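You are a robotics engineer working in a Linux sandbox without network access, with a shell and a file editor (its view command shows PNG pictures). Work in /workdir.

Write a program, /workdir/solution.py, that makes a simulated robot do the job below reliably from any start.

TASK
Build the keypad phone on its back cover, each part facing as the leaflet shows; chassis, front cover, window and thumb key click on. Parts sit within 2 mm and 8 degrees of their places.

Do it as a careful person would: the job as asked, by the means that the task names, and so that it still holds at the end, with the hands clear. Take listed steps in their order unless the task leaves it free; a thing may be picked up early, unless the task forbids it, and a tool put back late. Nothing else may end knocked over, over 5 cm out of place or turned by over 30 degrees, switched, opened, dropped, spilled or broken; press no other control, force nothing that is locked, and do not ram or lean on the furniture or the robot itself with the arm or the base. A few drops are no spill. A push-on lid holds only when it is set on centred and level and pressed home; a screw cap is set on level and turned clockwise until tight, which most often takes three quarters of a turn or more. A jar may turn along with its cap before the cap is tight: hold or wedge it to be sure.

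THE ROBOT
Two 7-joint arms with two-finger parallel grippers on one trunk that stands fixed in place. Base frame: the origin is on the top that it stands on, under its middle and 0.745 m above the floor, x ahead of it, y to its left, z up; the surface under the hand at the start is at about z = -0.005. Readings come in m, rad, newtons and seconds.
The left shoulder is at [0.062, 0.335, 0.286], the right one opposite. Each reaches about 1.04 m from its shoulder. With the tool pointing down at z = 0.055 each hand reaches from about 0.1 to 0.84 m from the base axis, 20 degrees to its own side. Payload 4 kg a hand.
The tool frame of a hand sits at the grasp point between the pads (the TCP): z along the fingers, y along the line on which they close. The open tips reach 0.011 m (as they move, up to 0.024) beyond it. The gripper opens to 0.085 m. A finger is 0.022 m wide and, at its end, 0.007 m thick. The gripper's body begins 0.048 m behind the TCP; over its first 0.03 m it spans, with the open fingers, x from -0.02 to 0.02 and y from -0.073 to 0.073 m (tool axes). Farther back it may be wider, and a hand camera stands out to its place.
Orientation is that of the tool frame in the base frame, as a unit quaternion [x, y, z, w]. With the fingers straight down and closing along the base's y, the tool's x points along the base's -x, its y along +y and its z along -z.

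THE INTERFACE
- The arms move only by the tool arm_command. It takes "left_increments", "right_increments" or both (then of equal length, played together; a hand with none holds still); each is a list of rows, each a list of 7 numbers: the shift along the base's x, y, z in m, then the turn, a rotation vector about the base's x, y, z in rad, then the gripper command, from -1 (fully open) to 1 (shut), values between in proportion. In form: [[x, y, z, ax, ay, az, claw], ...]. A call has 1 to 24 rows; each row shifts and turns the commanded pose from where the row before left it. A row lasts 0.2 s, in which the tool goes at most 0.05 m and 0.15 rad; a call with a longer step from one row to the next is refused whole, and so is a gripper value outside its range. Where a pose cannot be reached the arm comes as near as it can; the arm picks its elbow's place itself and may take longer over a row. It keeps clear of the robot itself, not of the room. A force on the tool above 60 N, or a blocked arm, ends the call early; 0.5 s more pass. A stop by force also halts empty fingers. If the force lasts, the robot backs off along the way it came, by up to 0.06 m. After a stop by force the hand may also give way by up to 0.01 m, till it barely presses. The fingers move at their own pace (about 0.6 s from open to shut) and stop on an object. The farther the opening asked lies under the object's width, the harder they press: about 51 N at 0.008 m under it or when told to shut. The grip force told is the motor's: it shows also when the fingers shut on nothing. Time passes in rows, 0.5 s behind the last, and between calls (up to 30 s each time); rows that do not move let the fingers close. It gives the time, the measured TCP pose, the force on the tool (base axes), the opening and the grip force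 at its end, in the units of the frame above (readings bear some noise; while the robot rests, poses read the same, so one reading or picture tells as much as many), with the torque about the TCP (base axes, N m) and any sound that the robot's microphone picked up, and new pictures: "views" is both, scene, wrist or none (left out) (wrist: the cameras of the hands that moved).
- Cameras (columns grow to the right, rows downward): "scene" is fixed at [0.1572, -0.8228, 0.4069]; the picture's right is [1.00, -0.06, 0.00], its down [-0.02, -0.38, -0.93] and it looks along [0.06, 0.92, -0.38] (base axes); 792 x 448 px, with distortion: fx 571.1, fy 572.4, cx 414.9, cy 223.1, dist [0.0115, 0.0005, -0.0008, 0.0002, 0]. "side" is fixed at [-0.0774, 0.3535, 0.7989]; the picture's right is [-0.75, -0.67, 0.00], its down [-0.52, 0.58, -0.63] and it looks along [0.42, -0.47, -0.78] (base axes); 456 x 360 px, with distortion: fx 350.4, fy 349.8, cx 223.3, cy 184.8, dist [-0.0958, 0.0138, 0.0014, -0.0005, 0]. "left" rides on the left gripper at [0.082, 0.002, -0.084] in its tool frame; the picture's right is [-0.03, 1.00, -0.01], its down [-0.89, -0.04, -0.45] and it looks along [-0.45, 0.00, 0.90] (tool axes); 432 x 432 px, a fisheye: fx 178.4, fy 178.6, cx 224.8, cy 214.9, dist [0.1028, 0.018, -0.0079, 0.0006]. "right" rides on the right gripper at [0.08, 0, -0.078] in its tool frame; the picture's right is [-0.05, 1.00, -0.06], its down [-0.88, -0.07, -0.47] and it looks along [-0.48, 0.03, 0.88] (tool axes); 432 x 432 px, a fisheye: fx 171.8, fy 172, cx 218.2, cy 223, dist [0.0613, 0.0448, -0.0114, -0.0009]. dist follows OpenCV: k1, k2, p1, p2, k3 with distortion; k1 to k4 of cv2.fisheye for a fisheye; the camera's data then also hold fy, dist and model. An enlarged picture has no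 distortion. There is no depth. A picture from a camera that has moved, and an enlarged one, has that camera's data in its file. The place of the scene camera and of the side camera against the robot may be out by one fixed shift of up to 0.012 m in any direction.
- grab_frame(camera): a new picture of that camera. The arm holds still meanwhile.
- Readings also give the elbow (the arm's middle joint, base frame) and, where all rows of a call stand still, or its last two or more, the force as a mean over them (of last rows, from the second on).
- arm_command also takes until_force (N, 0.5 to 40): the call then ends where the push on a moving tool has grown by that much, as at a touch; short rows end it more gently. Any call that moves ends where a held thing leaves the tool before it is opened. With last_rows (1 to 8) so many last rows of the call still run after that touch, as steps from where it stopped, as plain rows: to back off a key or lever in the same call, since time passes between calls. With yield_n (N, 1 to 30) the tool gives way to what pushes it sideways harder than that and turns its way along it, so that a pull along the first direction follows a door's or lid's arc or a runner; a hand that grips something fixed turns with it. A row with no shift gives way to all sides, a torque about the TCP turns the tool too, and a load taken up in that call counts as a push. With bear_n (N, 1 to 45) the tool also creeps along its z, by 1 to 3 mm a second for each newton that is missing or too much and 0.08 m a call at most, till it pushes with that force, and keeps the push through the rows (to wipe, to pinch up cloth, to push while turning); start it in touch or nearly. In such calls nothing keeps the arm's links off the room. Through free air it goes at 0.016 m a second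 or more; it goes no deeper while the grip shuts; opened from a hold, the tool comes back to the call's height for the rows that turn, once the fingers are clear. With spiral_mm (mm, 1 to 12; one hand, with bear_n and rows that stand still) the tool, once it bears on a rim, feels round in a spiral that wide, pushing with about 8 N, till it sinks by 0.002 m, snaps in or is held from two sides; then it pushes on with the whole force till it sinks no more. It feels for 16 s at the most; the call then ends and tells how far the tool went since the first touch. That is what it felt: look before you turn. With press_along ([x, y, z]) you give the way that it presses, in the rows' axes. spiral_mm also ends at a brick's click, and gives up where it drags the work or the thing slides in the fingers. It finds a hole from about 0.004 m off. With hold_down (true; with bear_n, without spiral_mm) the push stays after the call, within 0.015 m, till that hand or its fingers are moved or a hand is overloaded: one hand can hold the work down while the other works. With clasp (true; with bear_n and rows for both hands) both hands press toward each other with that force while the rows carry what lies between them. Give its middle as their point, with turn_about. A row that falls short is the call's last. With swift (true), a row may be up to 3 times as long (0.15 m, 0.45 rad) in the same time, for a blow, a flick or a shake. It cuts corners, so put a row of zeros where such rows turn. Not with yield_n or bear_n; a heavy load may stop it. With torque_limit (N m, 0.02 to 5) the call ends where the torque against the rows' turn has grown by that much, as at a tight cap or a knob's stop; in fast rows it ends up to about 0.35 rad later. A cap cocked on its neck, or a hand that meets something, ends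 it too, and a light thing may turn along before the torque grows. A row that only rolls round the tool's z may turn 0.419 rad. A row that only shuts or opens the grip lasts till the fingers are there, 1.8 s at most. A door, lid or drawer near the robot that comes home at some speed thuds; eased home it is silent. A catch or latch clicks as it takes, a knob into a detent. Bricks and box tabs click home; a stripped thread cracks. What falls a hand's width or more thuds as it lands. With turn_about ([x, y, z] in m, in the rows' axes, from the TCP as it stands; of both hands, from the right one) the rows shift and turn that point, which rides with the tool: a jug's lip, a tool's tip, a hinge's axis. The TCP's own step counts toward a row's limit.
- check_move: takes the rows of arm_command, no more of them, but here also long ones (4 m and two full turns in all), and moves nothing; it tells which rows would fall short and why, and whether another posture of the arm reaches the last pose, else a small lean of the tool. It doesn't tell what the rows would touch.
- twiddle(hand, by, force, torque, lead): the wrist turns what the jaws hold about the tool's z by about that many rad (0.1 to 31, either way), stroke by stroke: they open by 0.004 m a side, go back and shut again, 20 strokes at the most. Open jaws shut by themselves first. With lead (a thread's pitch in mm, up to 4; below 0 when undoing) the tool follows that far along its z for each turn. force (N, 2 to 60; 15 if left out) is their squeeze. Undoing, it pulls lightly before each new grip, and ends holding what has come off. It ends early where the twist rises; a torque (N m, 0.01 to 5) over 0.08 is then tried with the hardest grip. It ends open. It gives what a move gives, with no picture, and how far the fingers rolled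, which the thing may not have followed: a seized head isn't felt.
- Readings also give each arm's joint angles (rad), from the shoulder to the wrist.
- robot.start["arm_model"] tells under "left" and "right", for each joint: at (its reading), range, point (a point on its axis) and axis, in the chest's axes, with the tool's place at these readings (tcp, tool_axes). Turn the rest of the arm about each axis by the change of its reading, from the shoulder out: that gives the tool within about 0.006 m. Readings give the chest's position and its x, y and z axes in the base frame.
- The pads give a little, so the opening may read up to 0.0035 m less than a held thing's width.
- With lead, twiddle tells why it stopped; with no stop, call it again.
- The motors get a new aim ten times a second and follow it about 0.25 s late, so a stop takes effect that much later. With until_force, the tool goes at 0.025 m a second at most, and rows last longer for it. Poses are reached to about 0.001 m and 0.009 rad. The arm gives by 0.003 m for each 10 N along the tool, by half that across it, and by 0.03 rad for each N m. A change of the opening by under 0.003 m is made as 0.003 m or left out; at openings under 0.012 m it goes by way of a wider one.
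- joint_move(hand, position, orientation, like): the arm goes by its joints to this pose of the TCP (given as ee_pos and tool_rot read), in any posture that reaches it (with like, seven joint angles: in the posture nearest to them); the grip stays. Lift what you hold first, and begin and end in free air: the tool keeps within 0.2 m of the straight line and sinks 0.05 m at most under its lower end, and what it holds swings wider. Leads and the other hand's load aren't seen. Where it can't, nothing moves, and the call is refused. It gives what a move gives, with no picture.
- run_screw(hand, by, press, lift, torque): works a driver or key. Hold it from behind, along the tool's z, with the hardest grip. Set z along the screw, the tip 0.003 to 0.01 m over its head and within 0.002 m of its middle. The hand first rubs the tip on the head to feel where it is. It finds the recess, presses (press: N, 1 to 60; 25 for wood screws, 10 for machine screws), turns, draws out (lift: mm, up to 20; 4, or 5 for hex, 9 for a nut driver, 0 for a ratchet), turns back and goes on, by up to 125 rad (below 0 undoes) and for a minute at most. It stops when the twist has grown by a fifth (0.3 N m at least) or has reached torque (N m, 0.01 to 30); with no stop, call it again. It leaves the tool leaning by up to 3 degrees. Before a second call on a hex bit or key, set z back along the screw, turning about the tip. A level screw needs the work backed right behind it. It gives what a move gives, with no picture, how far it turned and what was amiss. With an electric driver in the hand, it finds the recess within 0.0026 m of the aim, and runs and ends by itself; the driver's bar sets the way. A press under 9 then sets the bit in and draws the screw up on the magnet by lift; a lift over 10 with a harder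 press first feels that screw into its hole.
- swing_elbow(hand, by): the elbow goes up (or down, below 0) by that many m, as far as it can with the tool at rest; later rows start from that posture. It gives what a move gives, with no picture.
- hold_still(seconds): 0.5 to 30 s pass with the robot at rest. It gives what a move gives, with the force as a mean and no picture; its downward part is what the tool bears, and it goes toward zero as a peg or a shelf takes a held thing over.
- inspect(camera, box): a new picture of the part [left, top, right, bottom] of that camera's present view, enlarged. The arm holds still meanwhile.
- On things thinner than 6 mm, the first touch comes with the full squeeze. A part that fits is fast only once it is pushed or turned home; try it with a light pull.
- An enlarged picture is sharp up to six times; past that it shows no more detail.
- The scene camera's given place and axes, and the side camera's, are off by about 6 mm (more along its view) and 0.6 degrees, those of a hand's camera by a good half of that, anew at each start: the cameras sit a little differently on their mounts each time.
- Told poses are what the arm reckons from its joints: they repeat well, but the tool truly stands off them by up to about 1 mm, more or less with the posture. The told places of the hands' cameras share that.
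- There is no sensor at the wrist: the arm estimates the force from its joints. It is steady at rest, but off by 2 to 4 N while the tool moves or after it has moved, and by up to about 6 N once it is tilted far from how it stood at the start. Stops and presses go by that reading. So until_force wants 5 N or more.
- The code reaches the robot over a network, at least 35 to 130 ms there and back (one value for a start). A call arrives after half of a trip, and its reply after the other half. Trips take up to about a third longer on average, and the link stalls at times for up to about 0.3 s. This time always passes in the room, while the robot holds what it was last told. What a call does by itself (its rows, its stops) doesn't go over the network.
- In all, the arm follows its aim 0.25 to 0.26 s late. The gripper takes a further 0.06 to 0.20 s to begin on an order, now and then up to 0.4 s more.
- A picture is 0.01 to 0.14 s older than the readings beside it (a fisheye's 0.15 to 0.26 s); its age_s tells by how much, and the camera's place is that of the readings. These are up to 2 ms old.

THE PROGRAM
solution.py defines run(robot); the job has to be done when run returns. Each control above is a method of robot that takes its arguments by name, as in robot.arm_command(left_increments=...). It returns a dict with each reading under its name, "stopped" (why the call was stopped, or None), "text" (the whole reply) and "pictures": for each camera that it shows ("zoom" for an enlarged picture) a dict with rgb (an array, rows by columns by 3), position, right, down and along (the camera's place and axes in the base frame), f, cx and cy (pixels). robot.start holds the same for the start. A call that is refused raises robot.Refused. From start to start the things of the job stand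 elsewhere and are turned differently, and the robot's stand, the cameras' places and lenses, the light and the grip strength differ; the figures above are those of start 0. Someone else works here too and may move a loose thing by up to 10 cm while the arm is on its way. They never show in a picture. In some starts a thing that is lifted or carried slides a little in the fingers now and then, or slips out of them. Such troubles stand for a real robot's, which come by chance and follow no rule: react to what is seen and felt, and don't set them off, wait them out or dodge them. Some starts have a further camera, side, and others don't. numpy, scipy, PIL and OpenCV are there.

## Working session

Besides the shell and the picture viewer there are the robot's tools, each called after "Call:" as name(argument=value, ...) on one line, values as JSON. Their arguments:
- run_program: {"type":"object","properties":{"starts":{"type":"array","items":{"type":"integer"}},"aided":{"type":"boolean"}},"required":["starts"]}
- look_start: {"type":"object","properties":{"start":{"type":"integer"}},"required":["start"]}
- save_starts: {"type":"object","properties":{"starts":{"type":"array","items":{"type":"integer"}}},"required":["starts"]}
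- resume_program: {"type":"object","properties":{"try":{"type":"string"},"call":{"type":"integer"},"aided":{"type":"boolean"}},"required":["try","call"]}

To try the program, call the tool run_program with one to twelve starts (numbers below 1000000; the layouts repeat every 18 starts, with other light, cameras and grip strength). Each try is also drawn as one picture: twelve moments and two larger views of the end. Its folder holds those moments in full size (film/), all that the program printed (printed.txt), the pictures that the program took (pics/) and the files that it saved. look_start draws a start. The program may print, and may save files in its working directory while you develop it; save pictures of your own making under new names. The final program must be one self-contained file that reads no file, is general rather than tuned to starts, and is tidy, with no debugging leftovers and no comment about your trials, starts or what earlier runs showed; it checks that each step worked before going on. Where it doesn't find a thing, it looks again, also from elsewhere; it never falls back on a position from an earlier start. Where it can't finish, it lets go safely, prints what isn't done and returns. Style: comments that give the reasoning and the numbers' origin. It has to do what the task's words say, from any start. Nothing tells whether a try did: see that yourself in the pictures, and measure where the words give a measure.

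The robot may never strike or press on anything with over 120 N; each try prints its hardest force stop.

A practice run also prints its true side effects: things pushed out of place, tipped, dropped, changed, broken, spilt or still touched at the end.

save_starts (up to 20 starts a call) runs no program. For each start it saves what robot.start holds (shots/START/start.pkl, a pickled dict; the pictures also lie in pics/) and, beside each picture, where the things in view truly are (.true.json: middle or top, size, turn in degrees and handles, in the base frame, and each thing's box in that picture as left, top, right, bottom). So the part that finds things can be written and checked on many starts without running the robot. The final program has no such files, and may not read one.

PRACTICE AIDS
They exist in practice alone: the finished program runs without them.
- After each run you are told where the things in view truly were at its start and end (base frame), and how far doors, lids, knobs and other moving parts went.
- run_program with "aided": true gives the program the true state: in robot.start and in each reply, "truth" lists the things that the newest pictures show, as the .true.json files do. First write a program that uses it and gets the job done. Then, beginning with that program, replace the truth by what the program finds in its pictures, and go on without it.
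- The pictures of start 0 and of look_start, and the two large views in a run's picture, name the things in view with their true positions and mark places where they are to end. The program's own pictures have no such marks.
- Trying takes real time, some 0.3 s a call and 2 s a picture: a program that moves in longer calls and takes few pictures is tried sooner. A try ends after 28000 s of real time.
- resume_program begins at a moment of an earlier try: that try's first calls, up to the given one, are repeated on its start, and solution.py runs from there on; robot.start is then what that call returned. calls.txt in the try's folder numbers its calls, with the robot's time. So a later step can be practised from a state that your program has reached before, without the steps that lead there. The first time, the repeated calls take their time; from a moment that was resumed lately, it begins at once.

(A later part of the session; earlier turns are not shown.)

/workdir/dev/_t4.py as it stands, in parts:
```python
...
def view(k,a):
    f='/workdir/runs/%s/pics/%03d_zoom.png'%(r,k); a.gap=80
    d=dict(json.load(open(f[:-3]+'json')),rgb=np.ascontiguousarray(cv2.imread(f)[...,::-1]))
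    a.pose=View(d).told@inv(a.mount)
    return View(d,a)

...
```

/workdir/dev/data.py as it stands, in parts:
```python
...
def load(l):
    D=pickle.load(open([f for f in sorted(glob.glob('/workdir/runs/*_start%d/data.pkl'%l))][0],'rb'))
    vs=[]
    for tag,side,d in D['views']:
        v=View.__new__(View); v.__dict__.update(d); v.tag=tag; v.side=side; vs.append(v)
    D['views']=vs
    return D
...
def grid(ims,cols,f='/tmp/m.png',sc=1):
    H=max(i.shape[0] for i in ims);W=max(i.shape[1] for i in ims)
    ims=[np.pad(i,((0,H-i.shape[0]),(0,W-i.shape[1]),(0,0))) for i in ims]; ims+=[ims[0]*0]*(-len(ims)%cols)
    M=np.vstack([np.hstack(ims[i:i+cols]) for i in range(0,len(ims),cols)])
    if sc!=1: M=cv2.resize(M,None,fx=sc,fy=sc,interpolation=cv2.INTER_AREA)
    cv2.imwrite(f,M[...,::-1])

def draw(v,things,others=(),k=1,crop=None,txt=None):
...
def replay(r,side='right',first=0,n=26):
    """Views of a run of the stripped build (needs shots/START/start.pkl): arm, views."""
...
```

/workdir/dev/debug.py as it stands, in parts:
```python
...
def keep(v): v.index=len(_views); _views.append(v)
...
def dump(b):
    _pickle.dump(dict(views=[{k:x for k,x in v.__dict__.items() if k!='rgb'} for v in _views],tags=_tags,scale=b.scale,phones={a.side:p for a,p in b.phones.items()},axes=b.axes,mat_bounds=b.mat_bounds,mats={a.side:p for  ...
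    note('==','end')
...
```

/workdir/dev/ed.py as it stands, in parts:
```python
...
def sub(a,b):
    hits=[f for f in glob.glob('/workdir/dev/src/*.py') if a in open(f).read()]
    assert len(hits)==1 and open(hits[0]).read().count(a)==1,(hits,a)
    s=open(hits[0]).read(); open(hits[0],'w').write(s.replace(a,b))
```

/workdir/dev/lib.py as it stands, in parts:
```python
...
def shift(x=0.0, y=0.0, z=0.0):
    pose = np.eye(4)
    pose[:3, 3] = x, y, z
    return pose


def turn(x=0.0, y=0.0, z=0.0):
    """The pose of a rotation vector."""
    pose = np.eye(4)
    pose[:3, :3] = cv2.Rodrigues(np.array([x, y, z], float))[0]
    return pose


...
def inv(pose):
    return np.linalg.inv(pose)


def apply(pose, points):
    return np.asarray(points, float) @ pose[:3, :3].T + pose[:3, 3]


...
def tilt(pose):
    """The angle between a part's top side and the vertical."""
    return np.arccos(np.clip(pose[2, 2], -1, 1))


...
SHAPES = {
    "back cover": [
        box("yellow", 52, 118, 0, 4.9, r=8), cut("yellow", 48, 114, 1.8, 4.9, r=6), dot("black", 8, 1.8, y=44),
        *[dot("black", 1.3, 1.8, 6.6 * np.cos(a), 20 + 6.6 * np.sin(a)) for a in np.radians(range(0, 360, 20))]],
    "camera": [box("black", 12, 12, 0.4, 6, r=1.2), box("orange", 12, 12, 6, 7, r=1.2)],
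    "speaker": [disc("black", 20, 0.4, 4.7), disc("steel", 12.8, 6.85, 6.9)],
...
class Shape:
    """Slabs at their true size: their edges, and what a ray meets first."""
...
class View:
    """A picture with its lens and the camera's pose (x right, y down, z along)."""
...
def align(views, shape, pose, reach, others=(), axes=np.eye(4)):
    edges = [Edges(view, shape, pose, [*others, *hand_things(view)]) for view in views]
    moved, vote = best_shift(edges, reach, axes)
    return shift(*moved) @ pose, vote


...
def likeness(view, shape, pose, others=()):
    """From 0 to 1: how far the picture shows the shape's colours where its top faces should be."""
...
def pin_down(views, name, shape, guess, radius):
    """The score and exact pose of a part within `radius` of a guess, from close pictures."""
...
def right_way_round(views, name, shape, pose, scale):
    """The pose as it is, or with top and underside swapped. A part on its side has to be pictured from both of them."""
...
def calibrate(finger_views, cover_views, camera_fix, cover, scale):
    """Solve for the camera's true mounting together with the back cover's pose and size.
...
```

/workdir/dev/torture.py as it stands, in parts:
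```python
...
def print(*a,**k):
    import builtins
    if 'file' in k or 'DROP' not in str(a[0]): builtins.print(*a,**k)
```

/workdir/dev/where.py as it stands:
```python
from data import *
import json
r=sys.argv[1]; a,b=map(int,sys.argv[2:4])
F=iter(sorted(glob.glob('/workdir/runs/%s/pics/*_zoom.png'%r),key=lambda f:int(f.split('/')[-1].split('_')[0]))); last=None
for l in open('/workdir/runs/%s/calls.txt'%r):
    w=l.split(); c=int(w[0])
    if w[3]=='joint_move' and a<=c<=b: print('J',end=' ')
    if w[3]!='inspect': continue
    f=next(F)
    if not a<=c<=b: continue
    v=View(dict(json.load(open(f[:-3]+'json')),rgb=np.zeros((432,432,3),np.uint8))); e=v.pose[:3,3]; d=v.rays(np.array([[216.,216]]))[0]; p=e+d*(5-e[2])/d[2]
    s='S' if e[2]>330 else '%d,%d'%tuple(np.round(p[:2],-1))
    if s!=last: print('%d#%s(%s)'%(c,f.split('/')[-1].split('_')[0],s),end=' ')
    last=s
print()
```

```bash
cd /workdir; cat runs/056_start1064/printed.txt; sed -n 505,600p runs/056_start1064/calls.txt | cut -c1-200
```

```text
thumb key: stopped in row 5 (left hand): the held thing left the tool; the commanded pose is now the measured one
thumb key: it is not to be seen
thumb key: stopped in row 6 (left hand): the force on the tool changed by as much as was asked; the commanded pose now lies on the row's line, as far along as the tool got
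thumb key: it has been moved
thumb key: the fingers stand on something
thumb key: the fingers stand on something
thumb key: it is not to be seen
thumb key: it is not to be seen
thumb key: the fingers stand on something
thumb key: the fingers stand on something
thumb key: the fingers closed to 9.5 mm instead of 12.0
thumb key: it has been moved
thumb key: the fingers stand on something
thumb key: stopped in row 3 (right hand): the force on the tool changed by as much as was asked; the commanded pose now lies on the row's line, as far along as the tool got
thumb key: it has been moved
Not fitted: thumb key
505 642.9 s inspect
506 644.5 s arm_command
507 645.5 s arm_command
508 647.2 s arm_command
509 648.2 s arm_command
510 649.3 s arm_command
511 649.4 s check_move
512 654.1 s arm_command
513 654.1 s inspect
514 654.5 s inspect
515 656.0 s arm_command
516 657.2 s arm_command
517 658.3 s arm_command
518 658.4 s inspect
519 660.6 s arm_command
520 661.8 s arm_command
521 662.9 s arm_command
522 664.1 s arm_command
523 665.2 s arm_command
524 666.8 s arm_command
525 667.7 s arm_command
526 669.1 s arm_command
527 670.4 s arm_command
528 671.2 s arm_command
529 671.2 s check_move
530 673.5 s arm_command
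531 673.6 s inspect
532 673.6 s check_move
533 676.0 s arm_command
534 676.0 s inspect
535 677.1 s check_move
536 679.9 s arm_command
537 681.4 s arm_command
538 682.6 s arm_command
539 683.7 s arm_command
540 684.9 s arm_command
541 686.0 s arm_command
542 687.2 s arm_command
543 688.9 s arm_command
544 689.7 s arm_command
545 689.7 s check_move
546 692.3 s arm_command
547 692.3 s inspect
548 692.4 s check_move
549 694.7 s arm_command
550 694.7 s inspect
551 696.1 s check_move
552 698.5 s arm_command
553 698.5 s inspect
554 698.6 s check_move
555 700.9 s arm_command
556 701.0 s inspect
557 701.7 s check_move
558 704.2 s arm_command
559 705.4 s arm_command
560 706.5 s arm_command
561 707.7 s arm_command
562 707.7 s inspect
563 709.3 s arm_command
564 710.2 s arm_command
565 711.4 s arm_command
566 713.4 s arm_command
567 714.3 s arm_command
568 715.7 s arm_command
569 715.7 s check_move
570 717.0 s arm_command
571 718.2 s arm_command
572 718.3 s check_move
573 720.8 s arm_command
574 720.9 s inspect
575 720.9 s check_move
576 723.3 s arm_command
577 723.3 s inspect
578 724.1 s check_move
579 728.1 s arm_command
580 728.1 s inspect
581 728.2 s inspect
582 728.2 s inspect
583 728.3 s inspect
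584 728.3 s inspect
585 728.4 s inspect
586 728.4 s inspect
587 728.5 s inspect
588 728.5 s inspect
589 728.5 s check_move
590 731.7 s arm_command
591 731.7 s inspect
592 731.8 s inspect
593 731.8 s inspect
594 731.9 s inspect
595 731.9 s inspect
596 732.0 s inspect
597 732.0 s inspect
598 732.1 s inspect
599 732.1 s inspect
600 733.9 s check_move
```

```bash
cd /workdir; cat > solution.py <<'EOF'
import numpy as np
def run(robot):
    rep = robot.arm_command(left_increments=[[0,0,0,0,0,0,-1]], views='both')
    for r in (robot.start, rep):
        T = r.get('truth') or []
        T = T.values() if isinstance(T, dict) else T
        for o in T:
            if any(w in str(o.get('name')) for w in ('cover','window','thumb','chassis','keypad','screen','board','buzzer','earpiece')):
                print(o.get('name'), {k: v for k, v in o.items() if k not in ('name','box','handles')})
        print('--')
EOF
```

```text
(no output)
```

Call:
resume_program(try="056_start1064", call=550, aided=true)

```text
start 1064: the program ran to its end; ended at 696 s after 1 calls; force stops 0; side effects: none; picture: runs/057_start1064/film.png
truly, at the start (base frame, m): phone battery middle [0.322, 0.18, 0.003], turned -111.0 degrees; loudspeaker middle [0.379, 0.153, 0.003], turned -97.0 degrees; camera module middle [0.388, 0.23, 0.01], turned -96.0 degrees; buzzer motor middle [0.355, -0.092, 0.009], turned -96.0 degrees; earpiece middle [0.35, -0.145, 0.009], turned -96.0 degrees; main board middle [0.249, -0.093, 0.009], turned -98.0 degrees; screen module middle [0.203, -0.157, 0.008], turned -118.0 degrees; keypad middle [0.289, -0.18, 0.011], turned -93.0 degrees; chassis middle [0.254, 0.319, 0.004], turned 127.0 degrees; front cover middle [0.294, 0.095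, 0.005], turned -108.0 degrees; screen window middle [0.211, -0.227, 0.007], turned -101.0 degrees; thumb key middle [0.256, -0.215, 0.002], turned -24.0 degrees; keypad phone leaflet middle [0.521, -0.13, 0.125], turned -95.0 degrees; back cover middle [0.281, 0.013, 0.003], turned -96.0 degrees
truly, at the end (base frame, m): phone battery middle [0.257, 0.015, 0.005], turned -96.0 degrees; loudspeaker middle [0.3, 0.01, 0.005], turned -166.0 degrees; camera module middle [0.323, 0.008, 0.005], turned -96.0 degrees; main board middle [0.272, 0.013, 0.014], turned -96.0 degrees; screen module middle [0.296, 0.011, 0.016], turned -96.0 degrees; keypad middle [0.249, 0.015, 0.018], turned -96.0 degrees; chassis middle [0.281, 0.013, 0.011], turned -96.0 degrees; front cover middle [0.281, 0.013, 0.016], turned -96.0 degrees; screen window middle [0.295, 0.011, 0.022], turned -95.0 degrees; thumb key middle [0.256, -0.215, 0.002], turned -24.0 degrees; back cover middle [0.281, 0.013, 0.003], turned -96.0 degrees; keypad phone leaflet middle [0.521, -0.13, 0.125], turned -95.0 degrees
le {'centre': [0.296, 0.011, 0.016], 'size': [0.037, 0.039, 0.004], 'yaw': -96.0, 'tilt': 0, 'foot_top_z': [0.014, 0.018]}
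keypad {'centre': [0.249, 0.015, 0.018], 'size': [0.039, 0.039, 0.009], 'yaw': -96.0, 'tilt': 0, 'foot_top_z': [0.014, 0.023]}
chassis {'centre': [0.281, 0.013, 0.011], 'size': [0.05, 0.114, 0.013], 'yaw': -96.0, 'tilt': 0, 'foot_top_z': [0.004, 0.017]}
front cover {'centre': [0.281, 0.013, 0.016], 'size': [0.05, 0.114, 0.011], 'yaw': -96.0, 'tilt': 0, 'foot_top_z': [0.011, 0.022]}
screen window {'centre': [0.295, 0.011, 0.022], 'size': [0.039, 0.041, 0.003], 'yaw': -95.0, 'tilt': 0, 'foot_top_z': [0.02, 0.023]}
thumb key {'centre': [0.256, -0.215, 0.002], 'size': [0.012, 0.012, 0.005], 'yaw': -24.0, 'tilt': 0, 'foot_top_z': [-0.001, 0.004]}
back cover {'centre': [0.281, 0.013, 0.003], 'size': [0.05, 0.114, 0.007], 'yaw': -96.0, 'tilt': 0, 'foot_top_z': [-0.001, 0.007]}
keypad phone leaflet {'centre': [0.521, -0.13, 0.125], 'size': [0.41, 0.188, 0.259], 'yaw': -95.0, 'tilt': 0, 'foot_top_z': [-0.004, 0.254]}
--
buzzer motor {'centre': [0.327, 0.02, 0.014], 'size': [0.012, 0.012, 0.006], 'yaw': -17.0, 'tilt': 0, 'foot_top_z': [0.011, 0.017]}
earpiece {'centre': [0.325, -0.001, 0.014], 'size': [0.014, 0.009, 0.006], 'yaw': -96.0, 'tilt': 0, 'foot_top_z': [0.011, 0.017]}
main board {'centre': [0.272, 0.013, 0.014], 'size': [0.043, 0.089, 0.005], 'yaw': -96.0, 'tilt': 0, 'foot_top_z': [0.011, 0.016]}
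screen module {'centre': [0.296, 0.011, 0.016], 'size': [0.037, 0.039, 0.004], 'yaw': -96.0, 'tilt': 0, 'foot_top_z': [0.014, 0.018]}
keypad {'centre': [0.249, 0.015, 0.018], 'size': [0.039, 0.039, 0.009], 'yaw': -96.0, 'tilt': 0, 'foot_top_z': [0.014, 0.023]}
chassis {'centre': [0.281, 0.013, 0.011], 'size': [0.05, 0.114, 0.013], 'yaw': -96.0, 'tilt': 0, 'foot_top_z': [0.004, 0.017]}
front cover {'centre': [0.281, 0.013, 0.016], 'size': [0.05, 0.114, 0.011], 'yaw': -96.0, 'tilt': 0, 'foot_top_z': [0.011, 0.022]}
screen window {'centre': [0.295, 0.011, 0.022], 'size': [0.039, 0.041, 0.003], 'yaw': -95.0, 'tilt': 0, 'foot_top_z': [0.02, 0.023]}
thumb key {'centre': [0.256, -0.215, 0.002], 'size': [0.012, 0.012, 0.005], 'yaw': -24.0, 'tilt': 0, 'foot_top_z': [-0.001, 0.004]}
back cover {'centre': [0.281, 0.013, 0.003], 'size': [0.05, 0.114, 0.007], 'yaw': -96.0, 'tilt': 0, 'foot_top_z': [-0.001, 0.007]}
keypad phone leaflet {'centre': [0.521, -0.13, 0.125], 'size': [0.41, 0.188, 0.259], 'yaw': -95.0, 'tilt': 0, 'foot_top_z': [-0.004, 0.254]}
--
```

```bash
cd /workdir; cp solution.py dev/exp_truth.py; cp dev/final_056.py solution.py
```

```text
(no output)
```

```bash
cd /workdir; ls shots | tr '\n' ' '; cat dev/data.py; sed -n 600,660p runs/056_start1064/calls.txt | tr '\n' ';'; dev/py dev/where.py 056_start1064 550 1400 | head -80
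```

```text
0 1 10 100 101 1010 102 103 104 105 1053 106 107 108 109 11 110 111 112 113 114 115 116 117 118 119 12 120 121 122 123 124 125 126 127 128 129 13 130 131 132 133 134 135 136 137 138 139 14 140 141 142 143 144 145 146 147 148 149 15 150 151 152 153 154 155 156 157 158 159 16 160 161 162 163 164 165 166 167 168 169 17 170 171 172 173 174 175 176 177 178 179 18 19 2 20 21 22 23 24 25 26 27 28 29 3 30 31 32 33 34 35 36 37 38 39 4 40 41 42 43 44 45 46 47 48 49 5 50 51 52 53 54 55 56 57 6 7 8 9 import sys,glob,pickle; sys.path.insert(0,'/workdir/dev')
from lib import *
import lib
def load(l):
    D=pickle.load(open([f for f in sorted(glob.glob('/workdir/runs/*_start%d/data.pkl'%l))][0],'rb'))
    vs=[]
    for tag,side,d in D['views']:
        v=View.__new__(View); v.__dict__.update(d); v.tag=tag; v.side=side; vs.append(v)
    D['views']=vs
    return D
def tpose(t):
    c=1000*np.array(t['centre']); c[2]=1000*t['foot_top_z'][0] if t['tilt']<2 else c[2]-500*t['size'][2]
    return shift(*c)@turn(z=np.radians(t['yaw']))
def grid(ims,cols,f='/tmp/m.png',sc=1):
    H=max(i.shape[0] for i in ims);W=max(i.shape[1] for i in ims)
    ims=[np.pad(i,((0,H-i.shape[0]),(0,W-i.shape[1]),(0,0))) for i in ims]; ims+=[ims[0]*0]*(-len(ims)%cols)
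    M=np.vstack([np.hstack(ims[i:i+cols]) for i in range(0,len(ims),cols)])
    if sc!=1: M=cv2.resize(M,None,fx=sc,fy=sc,interpolation=cv2.INTER_AREA)
    cv2.imwrite(f,M[...,::-1])

def draw(v,things,others=(),k=1,crop=None,txt=None):
    im=cv2.resize(v.rgb,None,fx=k,fy=k,interpolation=cv2.INTER_CUBIC); allp=[]
    for sh,po in things:
        e=Edges(v,sh,po,[t for t in things if t[1] is not po]+list(others))
        for p,t in zip((e.pixels+.5)*k-.5,e.trust): cv2.circle(im,(int(round(p[0]*8)),int(round(p[1]*8))),5,(255,0,255) if t==1 else (0,255,0),-1,cv2.LINE_AA,3); allp.append(p)
    if crop and allp:
        allp=np.array(allp); c=(allp.min(0)+allp.max(0))/2; h=np.ptp(allp,axis=0).max()*.58+4
        im=cv2.resize(cv2.getRectSubPix(im,(int(2*h),int(2*h)),tuple(c.tolist())),(crop,crop),interpolation=cv2.INTER_AREA)
    elif crop: im=cv2.resize(im,(crop,crop))
    if txt: cv2.putText(im,txt,(2,12),0,.42,(255,255,255))
    return im
def load5(i):
    d=pickle.load(open(glob.glob('/workdir/runs/005_start0/%03d_*.pkl'%i)[0],'rb')); x=np.load('/workdir/runs/005_start0/he.npy')
    v=View(d); v.pose=v.told@nudge(np.r_[x[:3]*1000,x[3:6]]); v.gap=d['gap']*1000
    v.tool=shift(*d['tcp']*1000); v.tool[:3,:3]=d['R']; v.truth=d['truth']; return v
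def report(v):
    o='   %.1f '%v.gap
    for sh,p in hand_things(v)[:2]:
        if not v.covers(v.project(apply(p,sh.middle))): continue
        e=Edges(v,sh,p).search(.6); loc=inv(v.pose)@p; P=e.points
        for name,m,ax in(('strip',(P[:,2]>10.5)&(abs(P[:,0]-1.6)<.01),0),('out',(P[:,2]>9.5)&(P[:,0]>6.49),0),('heel',(P[:,2]>9.5)&(P[:,1]>37.2)&(P[:,0]>1.6),1)):
            J=e.travel(loc@shift(*1e-3*np.eye(3)[ax]))/1e-3
            o+=' %s %5.2f'%(name,np.median(e.offsets[m,0]/J[m])) if m.any() else ' %s  -   '%name
        o+=' |'
    print(o)
def loadrun(r):
    D=pickle.load(open(glob.glob('/workdir/runs/%s/data.pkl'%r)[0],'rb')); vs=[]
    for tag,side,d in D['views']:
        v=View.__new__(View); v.__dict__.update(d); v.tag=tag; v.side=side; vs.append(v)
    D['views']=vs
    return D
def label(im,t):
    im=np.ascontiguousarray(im).copy(); cv2.putText(im,t,(2,14),0,.5,(0,0,0),3); cv2.putText(im,t,(2,14),0,.5,(255,255,255)); return im
def calibrated(l):
    D=load(l); K=pickle.load(open('/workdir/dev/calib.pkl','rb'))
    for v in D['views']: v.pose=v.told@K[l,v.side][0]
    D['cover']={s:K[l,s][1] for s in('left','right')}; D['scale']=(K[l,'left'][2]+K[l,'right'][2])/2
    return D
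def maps(D,pitch=1.):
    out=[]
    for s in('left','right'):
        V=[v for v in D['views'] if v.tag=='tile' and v.side==s]
        out.append(overhead(V,(-50,-140 if s=='left' else -460),(540,460 if s=='left' else 140),D['cover'][s][2,3]+9,pitch))
    return out
lib.note=print; lib.six=six=lambda p: np.round(np.r_[p[:3,3],np.degrees(rotvec(p))],1); lib.tag=lambda *a:''
np.set_printoptions(precision=2,suppress=True,linewidth=200)
class Run:
    def __init__(s,r):
        s.dir=sorted(glob.glob('/workdir/runs/%s'%r))[-1]; s.__dict__.update(pickle.load(open(s.dir+'/meta.pkl','rb'))); s.files=sorted(glob.glob(s.dir+'/pics/*_zoom.png'),key=lambda f:int(f.split('/')[-1].split('_')[0]))
    def view(s,i):
        v=View.__new__(View); v.__dict__.update(s.views[i]); v.rgb=balanced(np.ascontiguousarray(cv2.imread(s.files[i])[...,::-1]),getattr(v,'gains',(1,1,1))); return v
    def tag(s,k):
        n,I,p=s.tags[k]; return n,[s.view(i) for i in I],(Shape(SHAPES[n],s.scale) if isinstance(n,str) else assembly(list(n),s.scale)),p
    def show(s,k,crop=None):
        n,V,sh,p=s.tag(k); return [draw(v,[(sh,p)] if p is not None else [],k=2 if crop else 1,crop=crop,txt='#%d %s'%(k,n if isinstance(n,str) else n[-1])) for v in V]
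def replay(r,side='right',first=0,n=26):
    """Views of a run of the stripped build (needs shots/START/start.pkl): arm, views."""
    import json,types
    rob=types.SimpleNamespace(start=pickle.load(open('/workdir/shots/%s/start.pkl'%r.split('start')[1],'rb'))); a=Arm(rob,side)
    F=sorted(glob.glob('/workdir/runs/%s/pics/*_zoom.png'%r),key=lambda f:int(f.split('/')[-1].split('_')[0]))[first:first+n]
    def view(i,gap): a.gap=gap; return View(dict(json.load(open(F[i][:-3]+'json')),rgb=np.ascontiguousarray(cv2.imread(F[i])[...,::-1])),a)
    a.finger_views=[view(i,(30,30,80,80)[i]) for i in range(4)]; a.camera_fix=rough_camera_fix(a.finger_views); a.gains=white_balance(a.finger_views)
    return a,[view(i,80) for i in range(4,len(F))]
600 733.9 s check_move;601 737.0 s arm_command;602 737.0 s inspect;603 737.1 s check_move;604 739.4 s arm_command;605 739.5 s inspect;606 740.2 s check_move;607 744.5 s arm_command;608 745.7 s arm_command;609 745.7 s inspect;610 747.3 s arm_command;611 748.2 s arm_command;612 750.0 s arm_command;613 750.9 s arm_command;614 752.1 s arm_command;615 752.1 s check_move;616 758.4 s arm_command;617 761.7 s arm_command;618 763.5 s arm_command;619 764.6 s arm_command;620 765.8 s arm_command;621 766.7 s arm_command;622 768.3 s arm_command;623 769.2 s arm_command;624 770.6 s arm_command;625 771.9 s arm_command;626 772.0 s check_move;627 772.0 s check_move;628 774.7 s arm_command;629 788.6 s joint_move;630 792.4 s joint_move;631 792.4 s check_move;632 796.0 s arm_command;633 796.0 s inspect;634 796.0 s check_move;635 798.4 s arm_command;636 798.4 s inspect;637 799.3 s check_move;638 802.4 s arm_command;639 802.5 s inspect;640 802.5 s inspect;641 802.6 s inspect;642 802.6 s inspect;643 802.7 s inspect;644 802.7 s inspect;645 802.8 s inspect;646 802.8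 s inspect;647 802.8 s inspect;648 802.9 s check_move;649 806.0 s arm_command;650 806.1 s inspect;651 806.1 s inspect;652 806.2 s inspect;653 806.2 s inspect;654 806.3 s inspect;655 806.3 s inspect;656 806.4 s inspect;657 806.4 s inspect;658 806.5 s inspect;659 808.3 s check_move;660 812.7 s arm_command;550#594(270,10) 553#597(250,-220) 574#618(260,-150) 577#621(250,-160) 580#625(S) 602#647(260,-190) J J 633#679(290,100) 639#685(S) 661#708(380,170) 667#714(340,-200) 673#720(380,230) 677#724(390,230) 682#729(S) 705#753(350,-90) 711#759(340,-150) 714#762(340,-140) 717#765(380,170) J J 727#775(280,40) 733#781(S) 755#804(240,20) 758#807(240,30) 761#810(250,20) 764#813(250,30) 767#816(240,20) 770#819(240,30) 773#822(270,-20) 779#828(250,0) 782#831(250,-10) 785#834(220,10) 788#837(220,20) 791#840(240,-10) 794#843(240,0) 797#846(240,20) 800#850(240,30) 803#853(240,0) 809#859(S) 831#881(340,-200) 837#887(460,-10) 841#891(470,0) 846#896(480,-30) 850#900(480,-10) 854#905(500,-40) 858#909(510,-30) 862#913(220,10) 868#919(240,-10) 874#925(240,0) 880#931(240,20) 883#934(240,30) 886#937(240,20) 893#944(430,-230) 897#949(440,-220) 905#957(430,-210) 909#961(430,-220) 913#965(440,-210) 917#969(S) 939#991(380,220) 943#996(390,230) 948#1001(460,-20) 952#1005(460,-10) 956#1009(260,0) 959#1012(260,10) 962#1015(240,20) 965#1018(240,30) 968#1021(240,0) 974#1027(S) 996#1049(340,10) 1002#1056(310,20) 1008#1062(300,30) 1011#1065(300,20) 1014#1068(350,-90) 1020#1074(340,-150) 1026#1080(440,-220) 1030#1084(450,-220) 1034#1088(450,-230) 1038#1092(450,-220) 1046#1100(450,-200) 1049#1103(460,-220) 1053#1108(450,-230) 1057#1112(450,-210) 1063#1118(300,100) 1066#1121(300,90) 1069#1124(S) 1093#1148(380,170) 1097#1152(380,180) 1102#1157(340,-200) 1108#1163(270,-20) 1114#1170(250,0) 1117#1173(250,-10) 1120#1176(S)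 1144#1200(280,40) 1150#1206(250,30) 1156#1212(250,20) 1159#1215(250,30) 1162#1218(240,-10) 1166#1222(240,0) 1169#1225(380,220) 1173#1229(390,230) 1178#1234(240,0) 1184#1241(250,10) 1192#1249(460,0) 1196#1253(470,0) 1201#1258(470,-20) 1205#1262(470,-10) 1210#1267(480,-20) 1214#1271(460,0) 1219#1276(S) 1243#1300(340,0) 1249#1307(310,-10) 1252#1310(310,0) 1255#1313(280,-30) 1258#1316(280,-20) 1261#1319(460,-20) 1270#1328(470,-30) 1274#1332(470,-10) 1278#1336(450,0) 1283#1341(470,-20) 1287#1345(350,-140) 1290#1348(350,-150) 1294#1352(S) 1317#1375(220,10) 1323#1382(240,-10) 1329#1388(260,10) 1333#1392(260,20) 1336#1395(240,20) 1339#1398(240,30) 1342#1401(350,-90) 1348#1407(240,20) 1352#1411(240,30) 1355#1414(240,20) 1366#1425(240,30) 1369#1428(S) 1393#1452(430,-220) 1398#1457(440,-220) 
```

Call:
save_starts(starts=[1064])

```text
shots/1064: start.pkl, pics/000_scene.true.json, pics/000_right.true.json, pics/000_left.true.json, pics/000_side.true.json
```

```bash
cd /workdir; ls runs/056_start1064/pics | grep zoom | head -40 | tr '\n' ' '; cat > dev/_t.py <<'EOF'
from data import *
import json
r='056_start1064'; A={}
for side,first,n in (('right',0,26),('left',26,8)):
    a,V=replay(r,side,first,n)
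    cov=V[-4:]
    guess=shift(281,13,-1)@turn(z=np.radians(-96)); scale=0.966
    pose,vote=align(cov,Shape(SHAPES['back cover'],scale),guess,(14,14,24)); fix=a.camera_fix
    for _ in range(2): fix,pose,scale,sh=calibrate(a.finger_views,cov,fix,pose,scale)
    a.camera_fix=fix; print(six(pose),scale,np.array(sh),a.gains); A[side[0]]=a
def view(k,a):
    f='/workdir/runs/%s/pics/%03d_zoom.png'%(r,k); a.gap=80
    d=dict(json.load(open(f[:-3]+'json')),rgb=np.ascontiguousarray(cv2.imread(f)[...,::-1]))
    a.pose=View(d).told@inv(a.mount)
    return View(d,a)
shape=Shape(SHAPES['thumb key'],scale); ims=[]; keep={}
for sd,ks,pt,lie in (('l',(597,600),(256,-215),0),('l',(647,650),(260,-190),0),('r',(679,682),(300,100),1),('r',(1118,1121),(300,100),1)):
    W=[view(k,A[sd]) for k in ks]
    g=shift(*pt,pose[2,3]+4)@turn(x=np.pi/2*lie)@shift(*-shape.middle)
    s,p=pin_down(W,'thumb key',shape,g,shape.radius+25)
    print(ks,'%.2f'%s,six(p),np.degrees(tilt(p)),[round(likeness(v,shape,p),2) for v in W],apply(p,shape.middle))
    right_way_round(W,'thumb key',shape,p,scale)
    ims+=[draw(v,[(shape,p)],k=1,txt=str(k)) for v,k in zip(W,ks)]; keep[ks]=W,p
pickle.dump((keep,scale,pose),open('/tmp/W1064.pkl','wb'))
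grid([cv2.resize(i,(330,330)) for i in ims],4)
EOF
cat dev/src/*.py > dev/lib.py; dev/py dev/_t.py
```

```text
013_zoom.json 013_zoom.png 014_zoom.json 014_zoom.png 016_zoom.json 016_zoom.png 017_zoom.json 017_zoom.png 021_zoom.json 021_zoom.png 022_zoom.json 022_zoom.png 023_zoom.json 023_zoom.png 024_zoom.json 024_zoom.png 025_zoom.json 025_zoom.png 026_zoom.json 026_zoom.png 027_zoom.json 027_zoom.png 028_zoom.json 028_zoom.png 029_zoom.json 029_zoom.png 032_zoom.json 032_zoom.png 033_zoom.json 033_zoom.png 034_zoom.json 034_zoom.png 035_zoom.json 035_zoom.png 036_zoom.json 036_zoom.png 037_zoom.json 037_zoom.png 038_zoom.json 038_zoom.png [280.3  13.2   0.5  -0.    0.  -95.9] 0.9668648087176855 [0.22 0.5  0.61 0.7  0.78 0.44 0.84 0.57] [1.02 1.02 0.95]
[280.2  12.9  -0.5   0.    0.1 -95.9] 0.9677264201997428 [0.68 0.42 0.73 0.67 0.78 0.59 0.84 0.56] [1.06 1.02 0.92]
(597, 600) 0.62 [ 255.9 -215.4   -0.7    0.    -0.    -0. ] 0.004361205989657702 [0.96, 0.95] [ 255.86 -215.4     1.15]
 telltale 0.20 0.19
(647, 650) 0.76 [ 259.  -186.1    0.5   -0.    -0.    -0. ] 0.004652852925042411 [0.99, 0.99] [ 258.99 -186.09    2.41]
 telltale 0.41 0.81
(679, 682) 0.11 [302.3  97.2  -3.8   2.1   0.9   0. ] 2.3064868671470315 [0.5, 0.34] [302.35  97.15  -1.95]
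 telltale 0.11 0.07
(1118, 1121) 0.09 [306.8  95.2 -11.3   3.3   1.5   0. ] 3.6768307205161226 [0.44, 0.28] [306.81  95.09  -9.38]
 telltale 0.12 0.06
```

View /tmp/m.png

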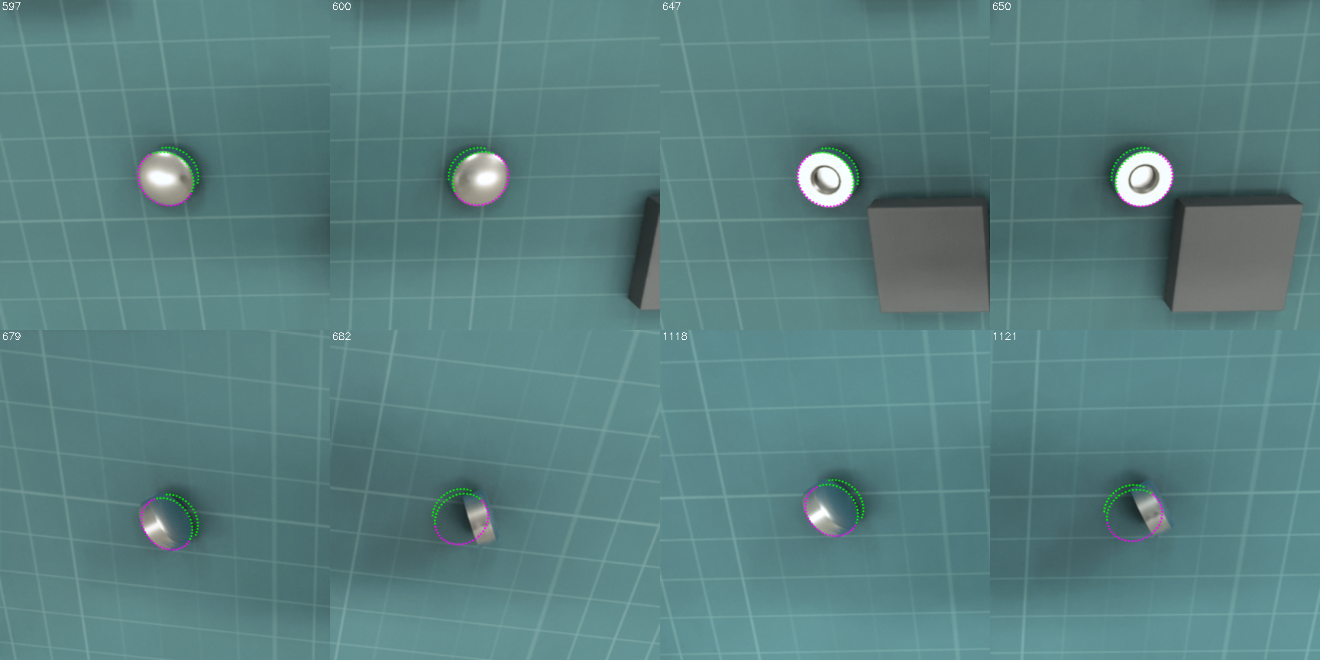

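```bash
cd /workdir; cat > dev/_e.py <<'EOF'
from ed import sub
sub('''    if name == "buzzer":
        ways += [(turn(x=np.pi / 2), 180)]''','''    if name in ("buzzer", "thumb key"):
        ways += [(turn(x=np.pi / 2), 180)]''')
EOF
dev/py dev/_e.py; cat dev/src/*.py > dev/lib.py; dev/py dev/_t.py; cat dev/src/30_fit.py; sed -n 1,93p dev/src/00_head.py | sed -n 20,93p
```

```text
[280.3  13.2   0.5  -0.    0.  -95.9] 0.9668648087176855 [0.22 0.5  0.61 0.7  0.78 0.44 0.84 0.57] [1.02 1.02 0.95]
[280.2  12.9  -0.5   0.    0.1 -95.9] 0.9677264201997428 [0.68 0.42 0.73 0.67 0.78 0.59 0.84 0.56] [1.06 1.02 0.92]
(597, 600) 0.62 [ 255.9 -215.4   -0.7    0.    -0.    -0. ] 0.004361205989657702 [0.96, 0.95] [ 255.86 -215.4     1.15]
 telltale 0.20 0.19
(647, 650) 0.76 [ 259.  -186.1    0.5   -0.    -0.    -0. ] 0.004652852925042411 [0.99, 0.99] [ 258.99 -186.09    2.41]
 telltale 0.41 0.81
(679, 682) 0.11 [302.3  97.2  -3.8   2.1   0.9   0. ] 2.3064868671470315 [0.5, 0.34] [302.35  97.15  -1.95]
 telltale 0.11 0.07
(1118, 1121) 0.09 [306.8  95.2 -11.3   3.3   1.5   0. ] 3.6768307205161226 [0.44, 0.28] [306.81  95.09  -9.38]
 telltale 0.12 0.06
# ------------------------------------------------------------------ fitting shapes to pictures

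def sample(image, pixels):
    """The image's values at pixel positions; the leading axes are kept."""
    if not pixels.size:
        return np.zeros(pixels.shape[:-1] + image.shape[2:], image.dtype)
    flat = np.asarray(pixels, np.float32).reshape(len(pixels), -1, 2)
    values = cv2.remap(image, flat, None, cv2.INTER_LINEAR, borderMode=cv2.BORDER_REPLICATE)
    return values.reshape(pixels.shape[:-1] + image.shape[2:])


class Edges:
    """The edges of a posed shape that one picture should show."""

    def __init__(self, view, shape, pose, others=()):
        self.view, self.middle = view, apply(pose, shape.middle)
        eye = view.pose[:3, 3]
        sight = apply(inv(pose), eye) - shape.points
        pixels = view.project(apply(pose, shape.points))
        facing = (shape.caps * sight[:, 2] >= 0) | ((sight * shape.normals).sum(1) > 0)
        keep = facing & view.covers(pixels, 4)
        points, pixels = shape.points[keep], pixels[keep]
        along = unit(view.project(apply(pose, points + 0.1 * shape.tangents[keep])) - pixels)
        across = along[:, ::-1] * (1, -1)
        self.zoom = view.focal[0] / max(apply(inv(view.pose), self.middle)[2], 30)      # px per mm

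        # A ray 0.25 mm to either side tells what lies there and whether something is in front.
        things = [(shape, pose), *others]
        before, after = (cast(things, eye, view.rays(pixels + k * self.zoom * across)) for k in (-0.25, 0.25))
        nearest = np.minimum(before.depth, after.depth) - norm(apply(pose, points) - eye)
        step = paint(after) - paint(before)
        keep = (np.abs(nearest) < 1.5) & (norm(step) > 1) & (before.material != UNSEEN) & (after.material != UNSEEN)
        self.points, self.pixels, self.across = points[keep], pixels[keep], across[keep]
        self.step = unit(step[keep])
        # A crease between faces of one colour shows only by shading, and an edge
        # at a side face lies in shadow or mirrors the mat: both count for less.
        sided = np.where(before.depth < after.depth, before.upright, after.upright) & (
            np.abs(np.minimum(before.depth, 1e4) - np.minimum(after.depth, 1e4)) > 1.5)
        self.trust = np.where(before.material == after.material, 0.4, np.where(sided, 0.5, 1.0))[keep]

    def sweep(self, radius):
        """A function of a shift in pixels, worth up to `radius` mm: how well the edges then meet the picture's."""
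        shrink = min(1.0, 2.5 / self.zoom)      # 0.4 mm a pixel forgives a slightly wrong shape
        image = cv2.resize(self.view.rgb, None, fx=shrink, fy=shrink, interpolation=cv2.INTER_AREA)
        image = cv2.GaussianBlur(image.astype(np.float32), (0, 0), 1.0)
        reach = int(radius * self.zoom * shrink) + 1
        slopes = np.concatenate([cv2.Sobel(image, -1, *order) / 8 for order in ((1, 0), (0, 1))], axis=2)
        slopes /= (norm(slopes) + 0.04 * (image.mean(2) + 30))[..., None]
        slopes = np.pad(slopes, ((reach, reach + 2), (reach, reach + 2), (0, 0)))
        votes = np.zeros((2 * reach + 1,) * 2, np.float32)
        spots = np.round((self.pixels + 0.5) * shrink - 0.5).astype(int)
        for (u, v), across, step, trust in zip(spots, self.across, self.step, self.trust):
            expected = np.outer(across, trust * step).astype(np.float32).ravel()
            votes += slopes[v:v + 2 * reach + 1, u:u + 2 * reach + 1] @ expected
        return lambda moved: sample(votes / max(self.trust.sum(), 1), moved * shrink + reach)

    def search(self, radius):
        """Find the four likeliest steps in the picture within `radius` mm across each edge point."""
        reach = int(radius * self.zoom) + 6
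        offsets = np.arange(-reach, reach + 1.0)
        lines = self.pixels[:, None] + offsets[:, None] * self.across[:, None]
        along = (self.across[:, ::-1] * (1, -1))[:, None]
        image = self.view.rgb.astype(np.float32)
        profile = sum(sample(image, lines + k * along) for k in (-1.5, -0.5, 0.5, 1.5)) / 4
        smooth_difference = np.array([[-0.1, -0.4, -0.5, 0, 0.5, 0.4, 0.1]])
        slope = cv2.filter2D(profile, -1, smooth_difference, borderType=cv2.BORDER_REPLICATE)
        size = norm(slope)
        contrast = size / (profile.mean(2) + 30)
        agreement = np.clip((unit(slope) * self.step[:, None]).sum(2) + 0.3, 0, 1)
        weight = contrast ** 2 / (contrast ** 2 + 0.15 ** 2) * (0.3 + 0.7 * agreement)
        left, middle, right = size[:, :-2], size[:, 1:-1], size[:, 2:]
        weight = weight[:, 1:-1] * ((middle >= left) & (middle > right))
        offsets = offsets[1:-1] + 0.5 * (left - right) / np.minimum(left + right - 2 * middle, -1e-6)
        best = np.argsort(-weight, axis=1)[:, :4]
        self.offsets, self.weights = (np.take_along_axis(a, best, 1) for a in (offsets, weight))
        self.offsets = np.clip(self.offsets, -reach, reach)
        return self

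    def travel(self, local):
        """How many pixels each edge point moves across itself when the shape stands at `local`."""
        return ((self.view.pixels(apply(local, self.points)) - self.pixels) * self.across).sum(1)


def settle(edges, place, start, spread, firmness, blur, seeds):
    """Move the parameters until the edges lie on steps in the pictures.

    place(x) gives each shape's pose in its camera. Every point is drawn softly to its
    candidate steps while the range shrinks from `blur` mm to about a pixel; several
    seeds, scattered by `spread`, guard against settling on a neighbouring edge.
    `firmness` is one over the standard deviation that each parameter has about zero.
    Returns the parameters and, for each set of edges, the share that found a step.
    """
    def travel(x):
        return np.concatenate([e.travel(local) for e, local in zip(edges, place(x))])

    base = travel(start)
    rates = np.stack([travel(start + 1e-4 * axis) - base for axis in np.eye(len(start))], axis=1) / 1e-4
    offsets = np.concatenate([e.offsets for e in edges]) - base[:, None]
    weights, trust = np.concatenate([e.weights for e in edges]), np.concatenate([e.trust for e in edges])
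    zoom = np.concatenate([np.full(len(e.points), e.zoom) for e in edges])
    moves = np.random.default_rng(0).normal(size=(seeds, len(start))) * spread
    moves[0] = 0
    for width in np.geomspace(blur, 0.1, 9):
        width = np.hypot(width * zoom, 0.6)[:, None]
        misses = offsets - (moves @ rates.T)[..., None]
        pulls = weights * np.exp(-0.5 * (misses / width) ** 2)
        # Neighbouring points share their errors, so about ten of them count as one.
        share = trust / (pulls.sum(2) + 0.15) / (10 * width[:, 0] ** 2)
        stiffness = (rates.T * (share * pulls.sum(2))[:, None]) @ rates + np.diag(firmness ** 2)
        push = (share * (pulls * misses).sum(2)) @ rates - (start + moves) * firmness ** 2
        moves = moves + np.linalg.solve(stiffness, push[..., None])[..., 0]
    found = pulls.max(2) * trust
    best = np.argmax(found.sum(1) - (((start + moves) * firmness) ** 2).sum(1))
    ends = np.cumsum([len(e.points) for e in edges])[:-1]
    return start + moves[best], [f.sum() / e.trust.sum() for f, e in zip(np.split(found[best], ends), edges)]


def fit(views, shape, pose, leeway, others=(), radius=2.5, axes=np.eye(4)):
    """The pose near `pose` at which the shape's edges fit the pictures, and the share that fit.

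    leeway: how far the pose may be off, as six standard deviations along and about
    the given axes, about the shape's middle.
    Faint edges count for less, so a true fit has a share of 0.4 to 0.9; clutter alone gives up to about 0.2.
    """
    middle = placed(axes, apply(pose, shape.middle))

    def posed(x):
        return middle @ nudge(x) @ inv(middle) @ pose

    # The arm misjudges its own place a little differently in each posture (0.15 mm between near ones).
    extra = 3 * (len(views) - 1)
    firmness = 1 / np.r_[leeway, [0.15] * extra]
    spread = np.r_[np.minimum(leeway, [radius / 2.5] * 3 + [radius / 2.5 / shape.radius] * 3), [0] * extra]

    def place(x):
        drifts = np.vstack([np.zeros(3), x[6:].reshape(-1, 3)])
        return [inv(view.pose) @ shift(*drift) @ posed(x) for view, drift in zip(views, drifts - drifts.mean(0))]

    x = np.zeros(6 + extra)
    for reach, blur, seeds in ((radius, radius / 4, 16), (1.2, 0.3, 1), (0.6, 0.15, 1)):
        edges = [Edges(view, shape, posed(x), [*others, *hand_things(view)]) for view in views]
        if min(len(e.points) for e in edges) < 12:
            return pose, 0.0
        x, shares = settle([e.search(reach) for e in edges], place, x, spread, firmness, blur, seeds)
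    return posed(x), float(np.mean(shares))


def best_shift(edges, reach, axes=np.eye(4)):
    """The shift, up to `reach` mm along each of the axes, at which edges meet their pictures best; also how well."""
    steps = [np.linspace(-r, r, 2 * int(min(2 * r, 28)) + 1) for r in reach]
    shifts = np.stack(np.meshgrid(*steps), axis=-1) @ axes[:3, :3].T
    votes = np.mean([e.sweep(norm(reach))(e.view.project(e.middle + shifts) - e.view.project(e.middle))
                     for e in edges], axis=0)
    return shifts.reshape(-1, 3)[votes.argmax()], votes.max()


def align(views, shape, pose, reach, others=(), axes=np.eye(4)):
    edges = [Edges(view, shape, pose, [*others, *hand_things(view)]) for view in views]
    moved, vote = best_shift(edges, reach, axes)
    return shift(*moved) @ pose, vote


import numpy as np
from scipy.spatial.transform import Rotation


# ------------------------------------------------------------------ poses

def shift(x=0.0, y=0.0, z=0.0):
    pose = np.eye(4)
    pose[:3, 3] = x, y, z
    return pose


def turn(x=0.0, y=0.0, z=0.0):
    """The pose of a rotation vector."""
    pose = np.eye(4)
    pose[:3, :3] = cv2.Rodrigues(np.array([x, y, z], float))[0]
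    return pose


def nudge(six):
    """The pose of three shifts and a rotation vector."""
    return shift(*six[:3]) @ turn(*six[3:6])


def inv(pose):
    return np.linalg.inv(pose)


def apply(pose, points):
    return np.asarray(points, float) @ pose[:3, :3].T + pose[:3, 3]


def rotvec(pose):
    return Rotation.from_matrix(pose[:3, :3]).as_rotvec()


def placed(pose, point):
    """The same orientation at another point."""
    pose = pose.copy()
    pose[:3, 3] = point
    return pose


def heading(pose):
    return np.arctan2(pose[1, 0], pose[0, 0])


def tilt(pose):
    """The angle between a part's top side and the vertical."""
    return np.arccos(np.clip(pose[2, 2], -1, 1))


def wrap(angle, period=2 * np.pi):
    return (angle + period / 2) % period - period / 2


def norm(vectors):
    return np.linalg.norm(vectors, axis=-1)


def unit(vectors):
    return vectors / np.maximum(norm(vectors), 1e-9)[..., None]


def ring(point, radius):
    angles = np.arange(8) * np.pi / 4
    return point + radius * np.stack([np.cos(angles), np.sin(angles), 0 * angles], axis=1)


UP = np.array([0.0, 0.0, 1.0])
# Fingers straight down, closing along y, the hand camera on the robot's side.
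DOWN = np.diag([-1.0, 1.0, -1.0, 1.0])
```

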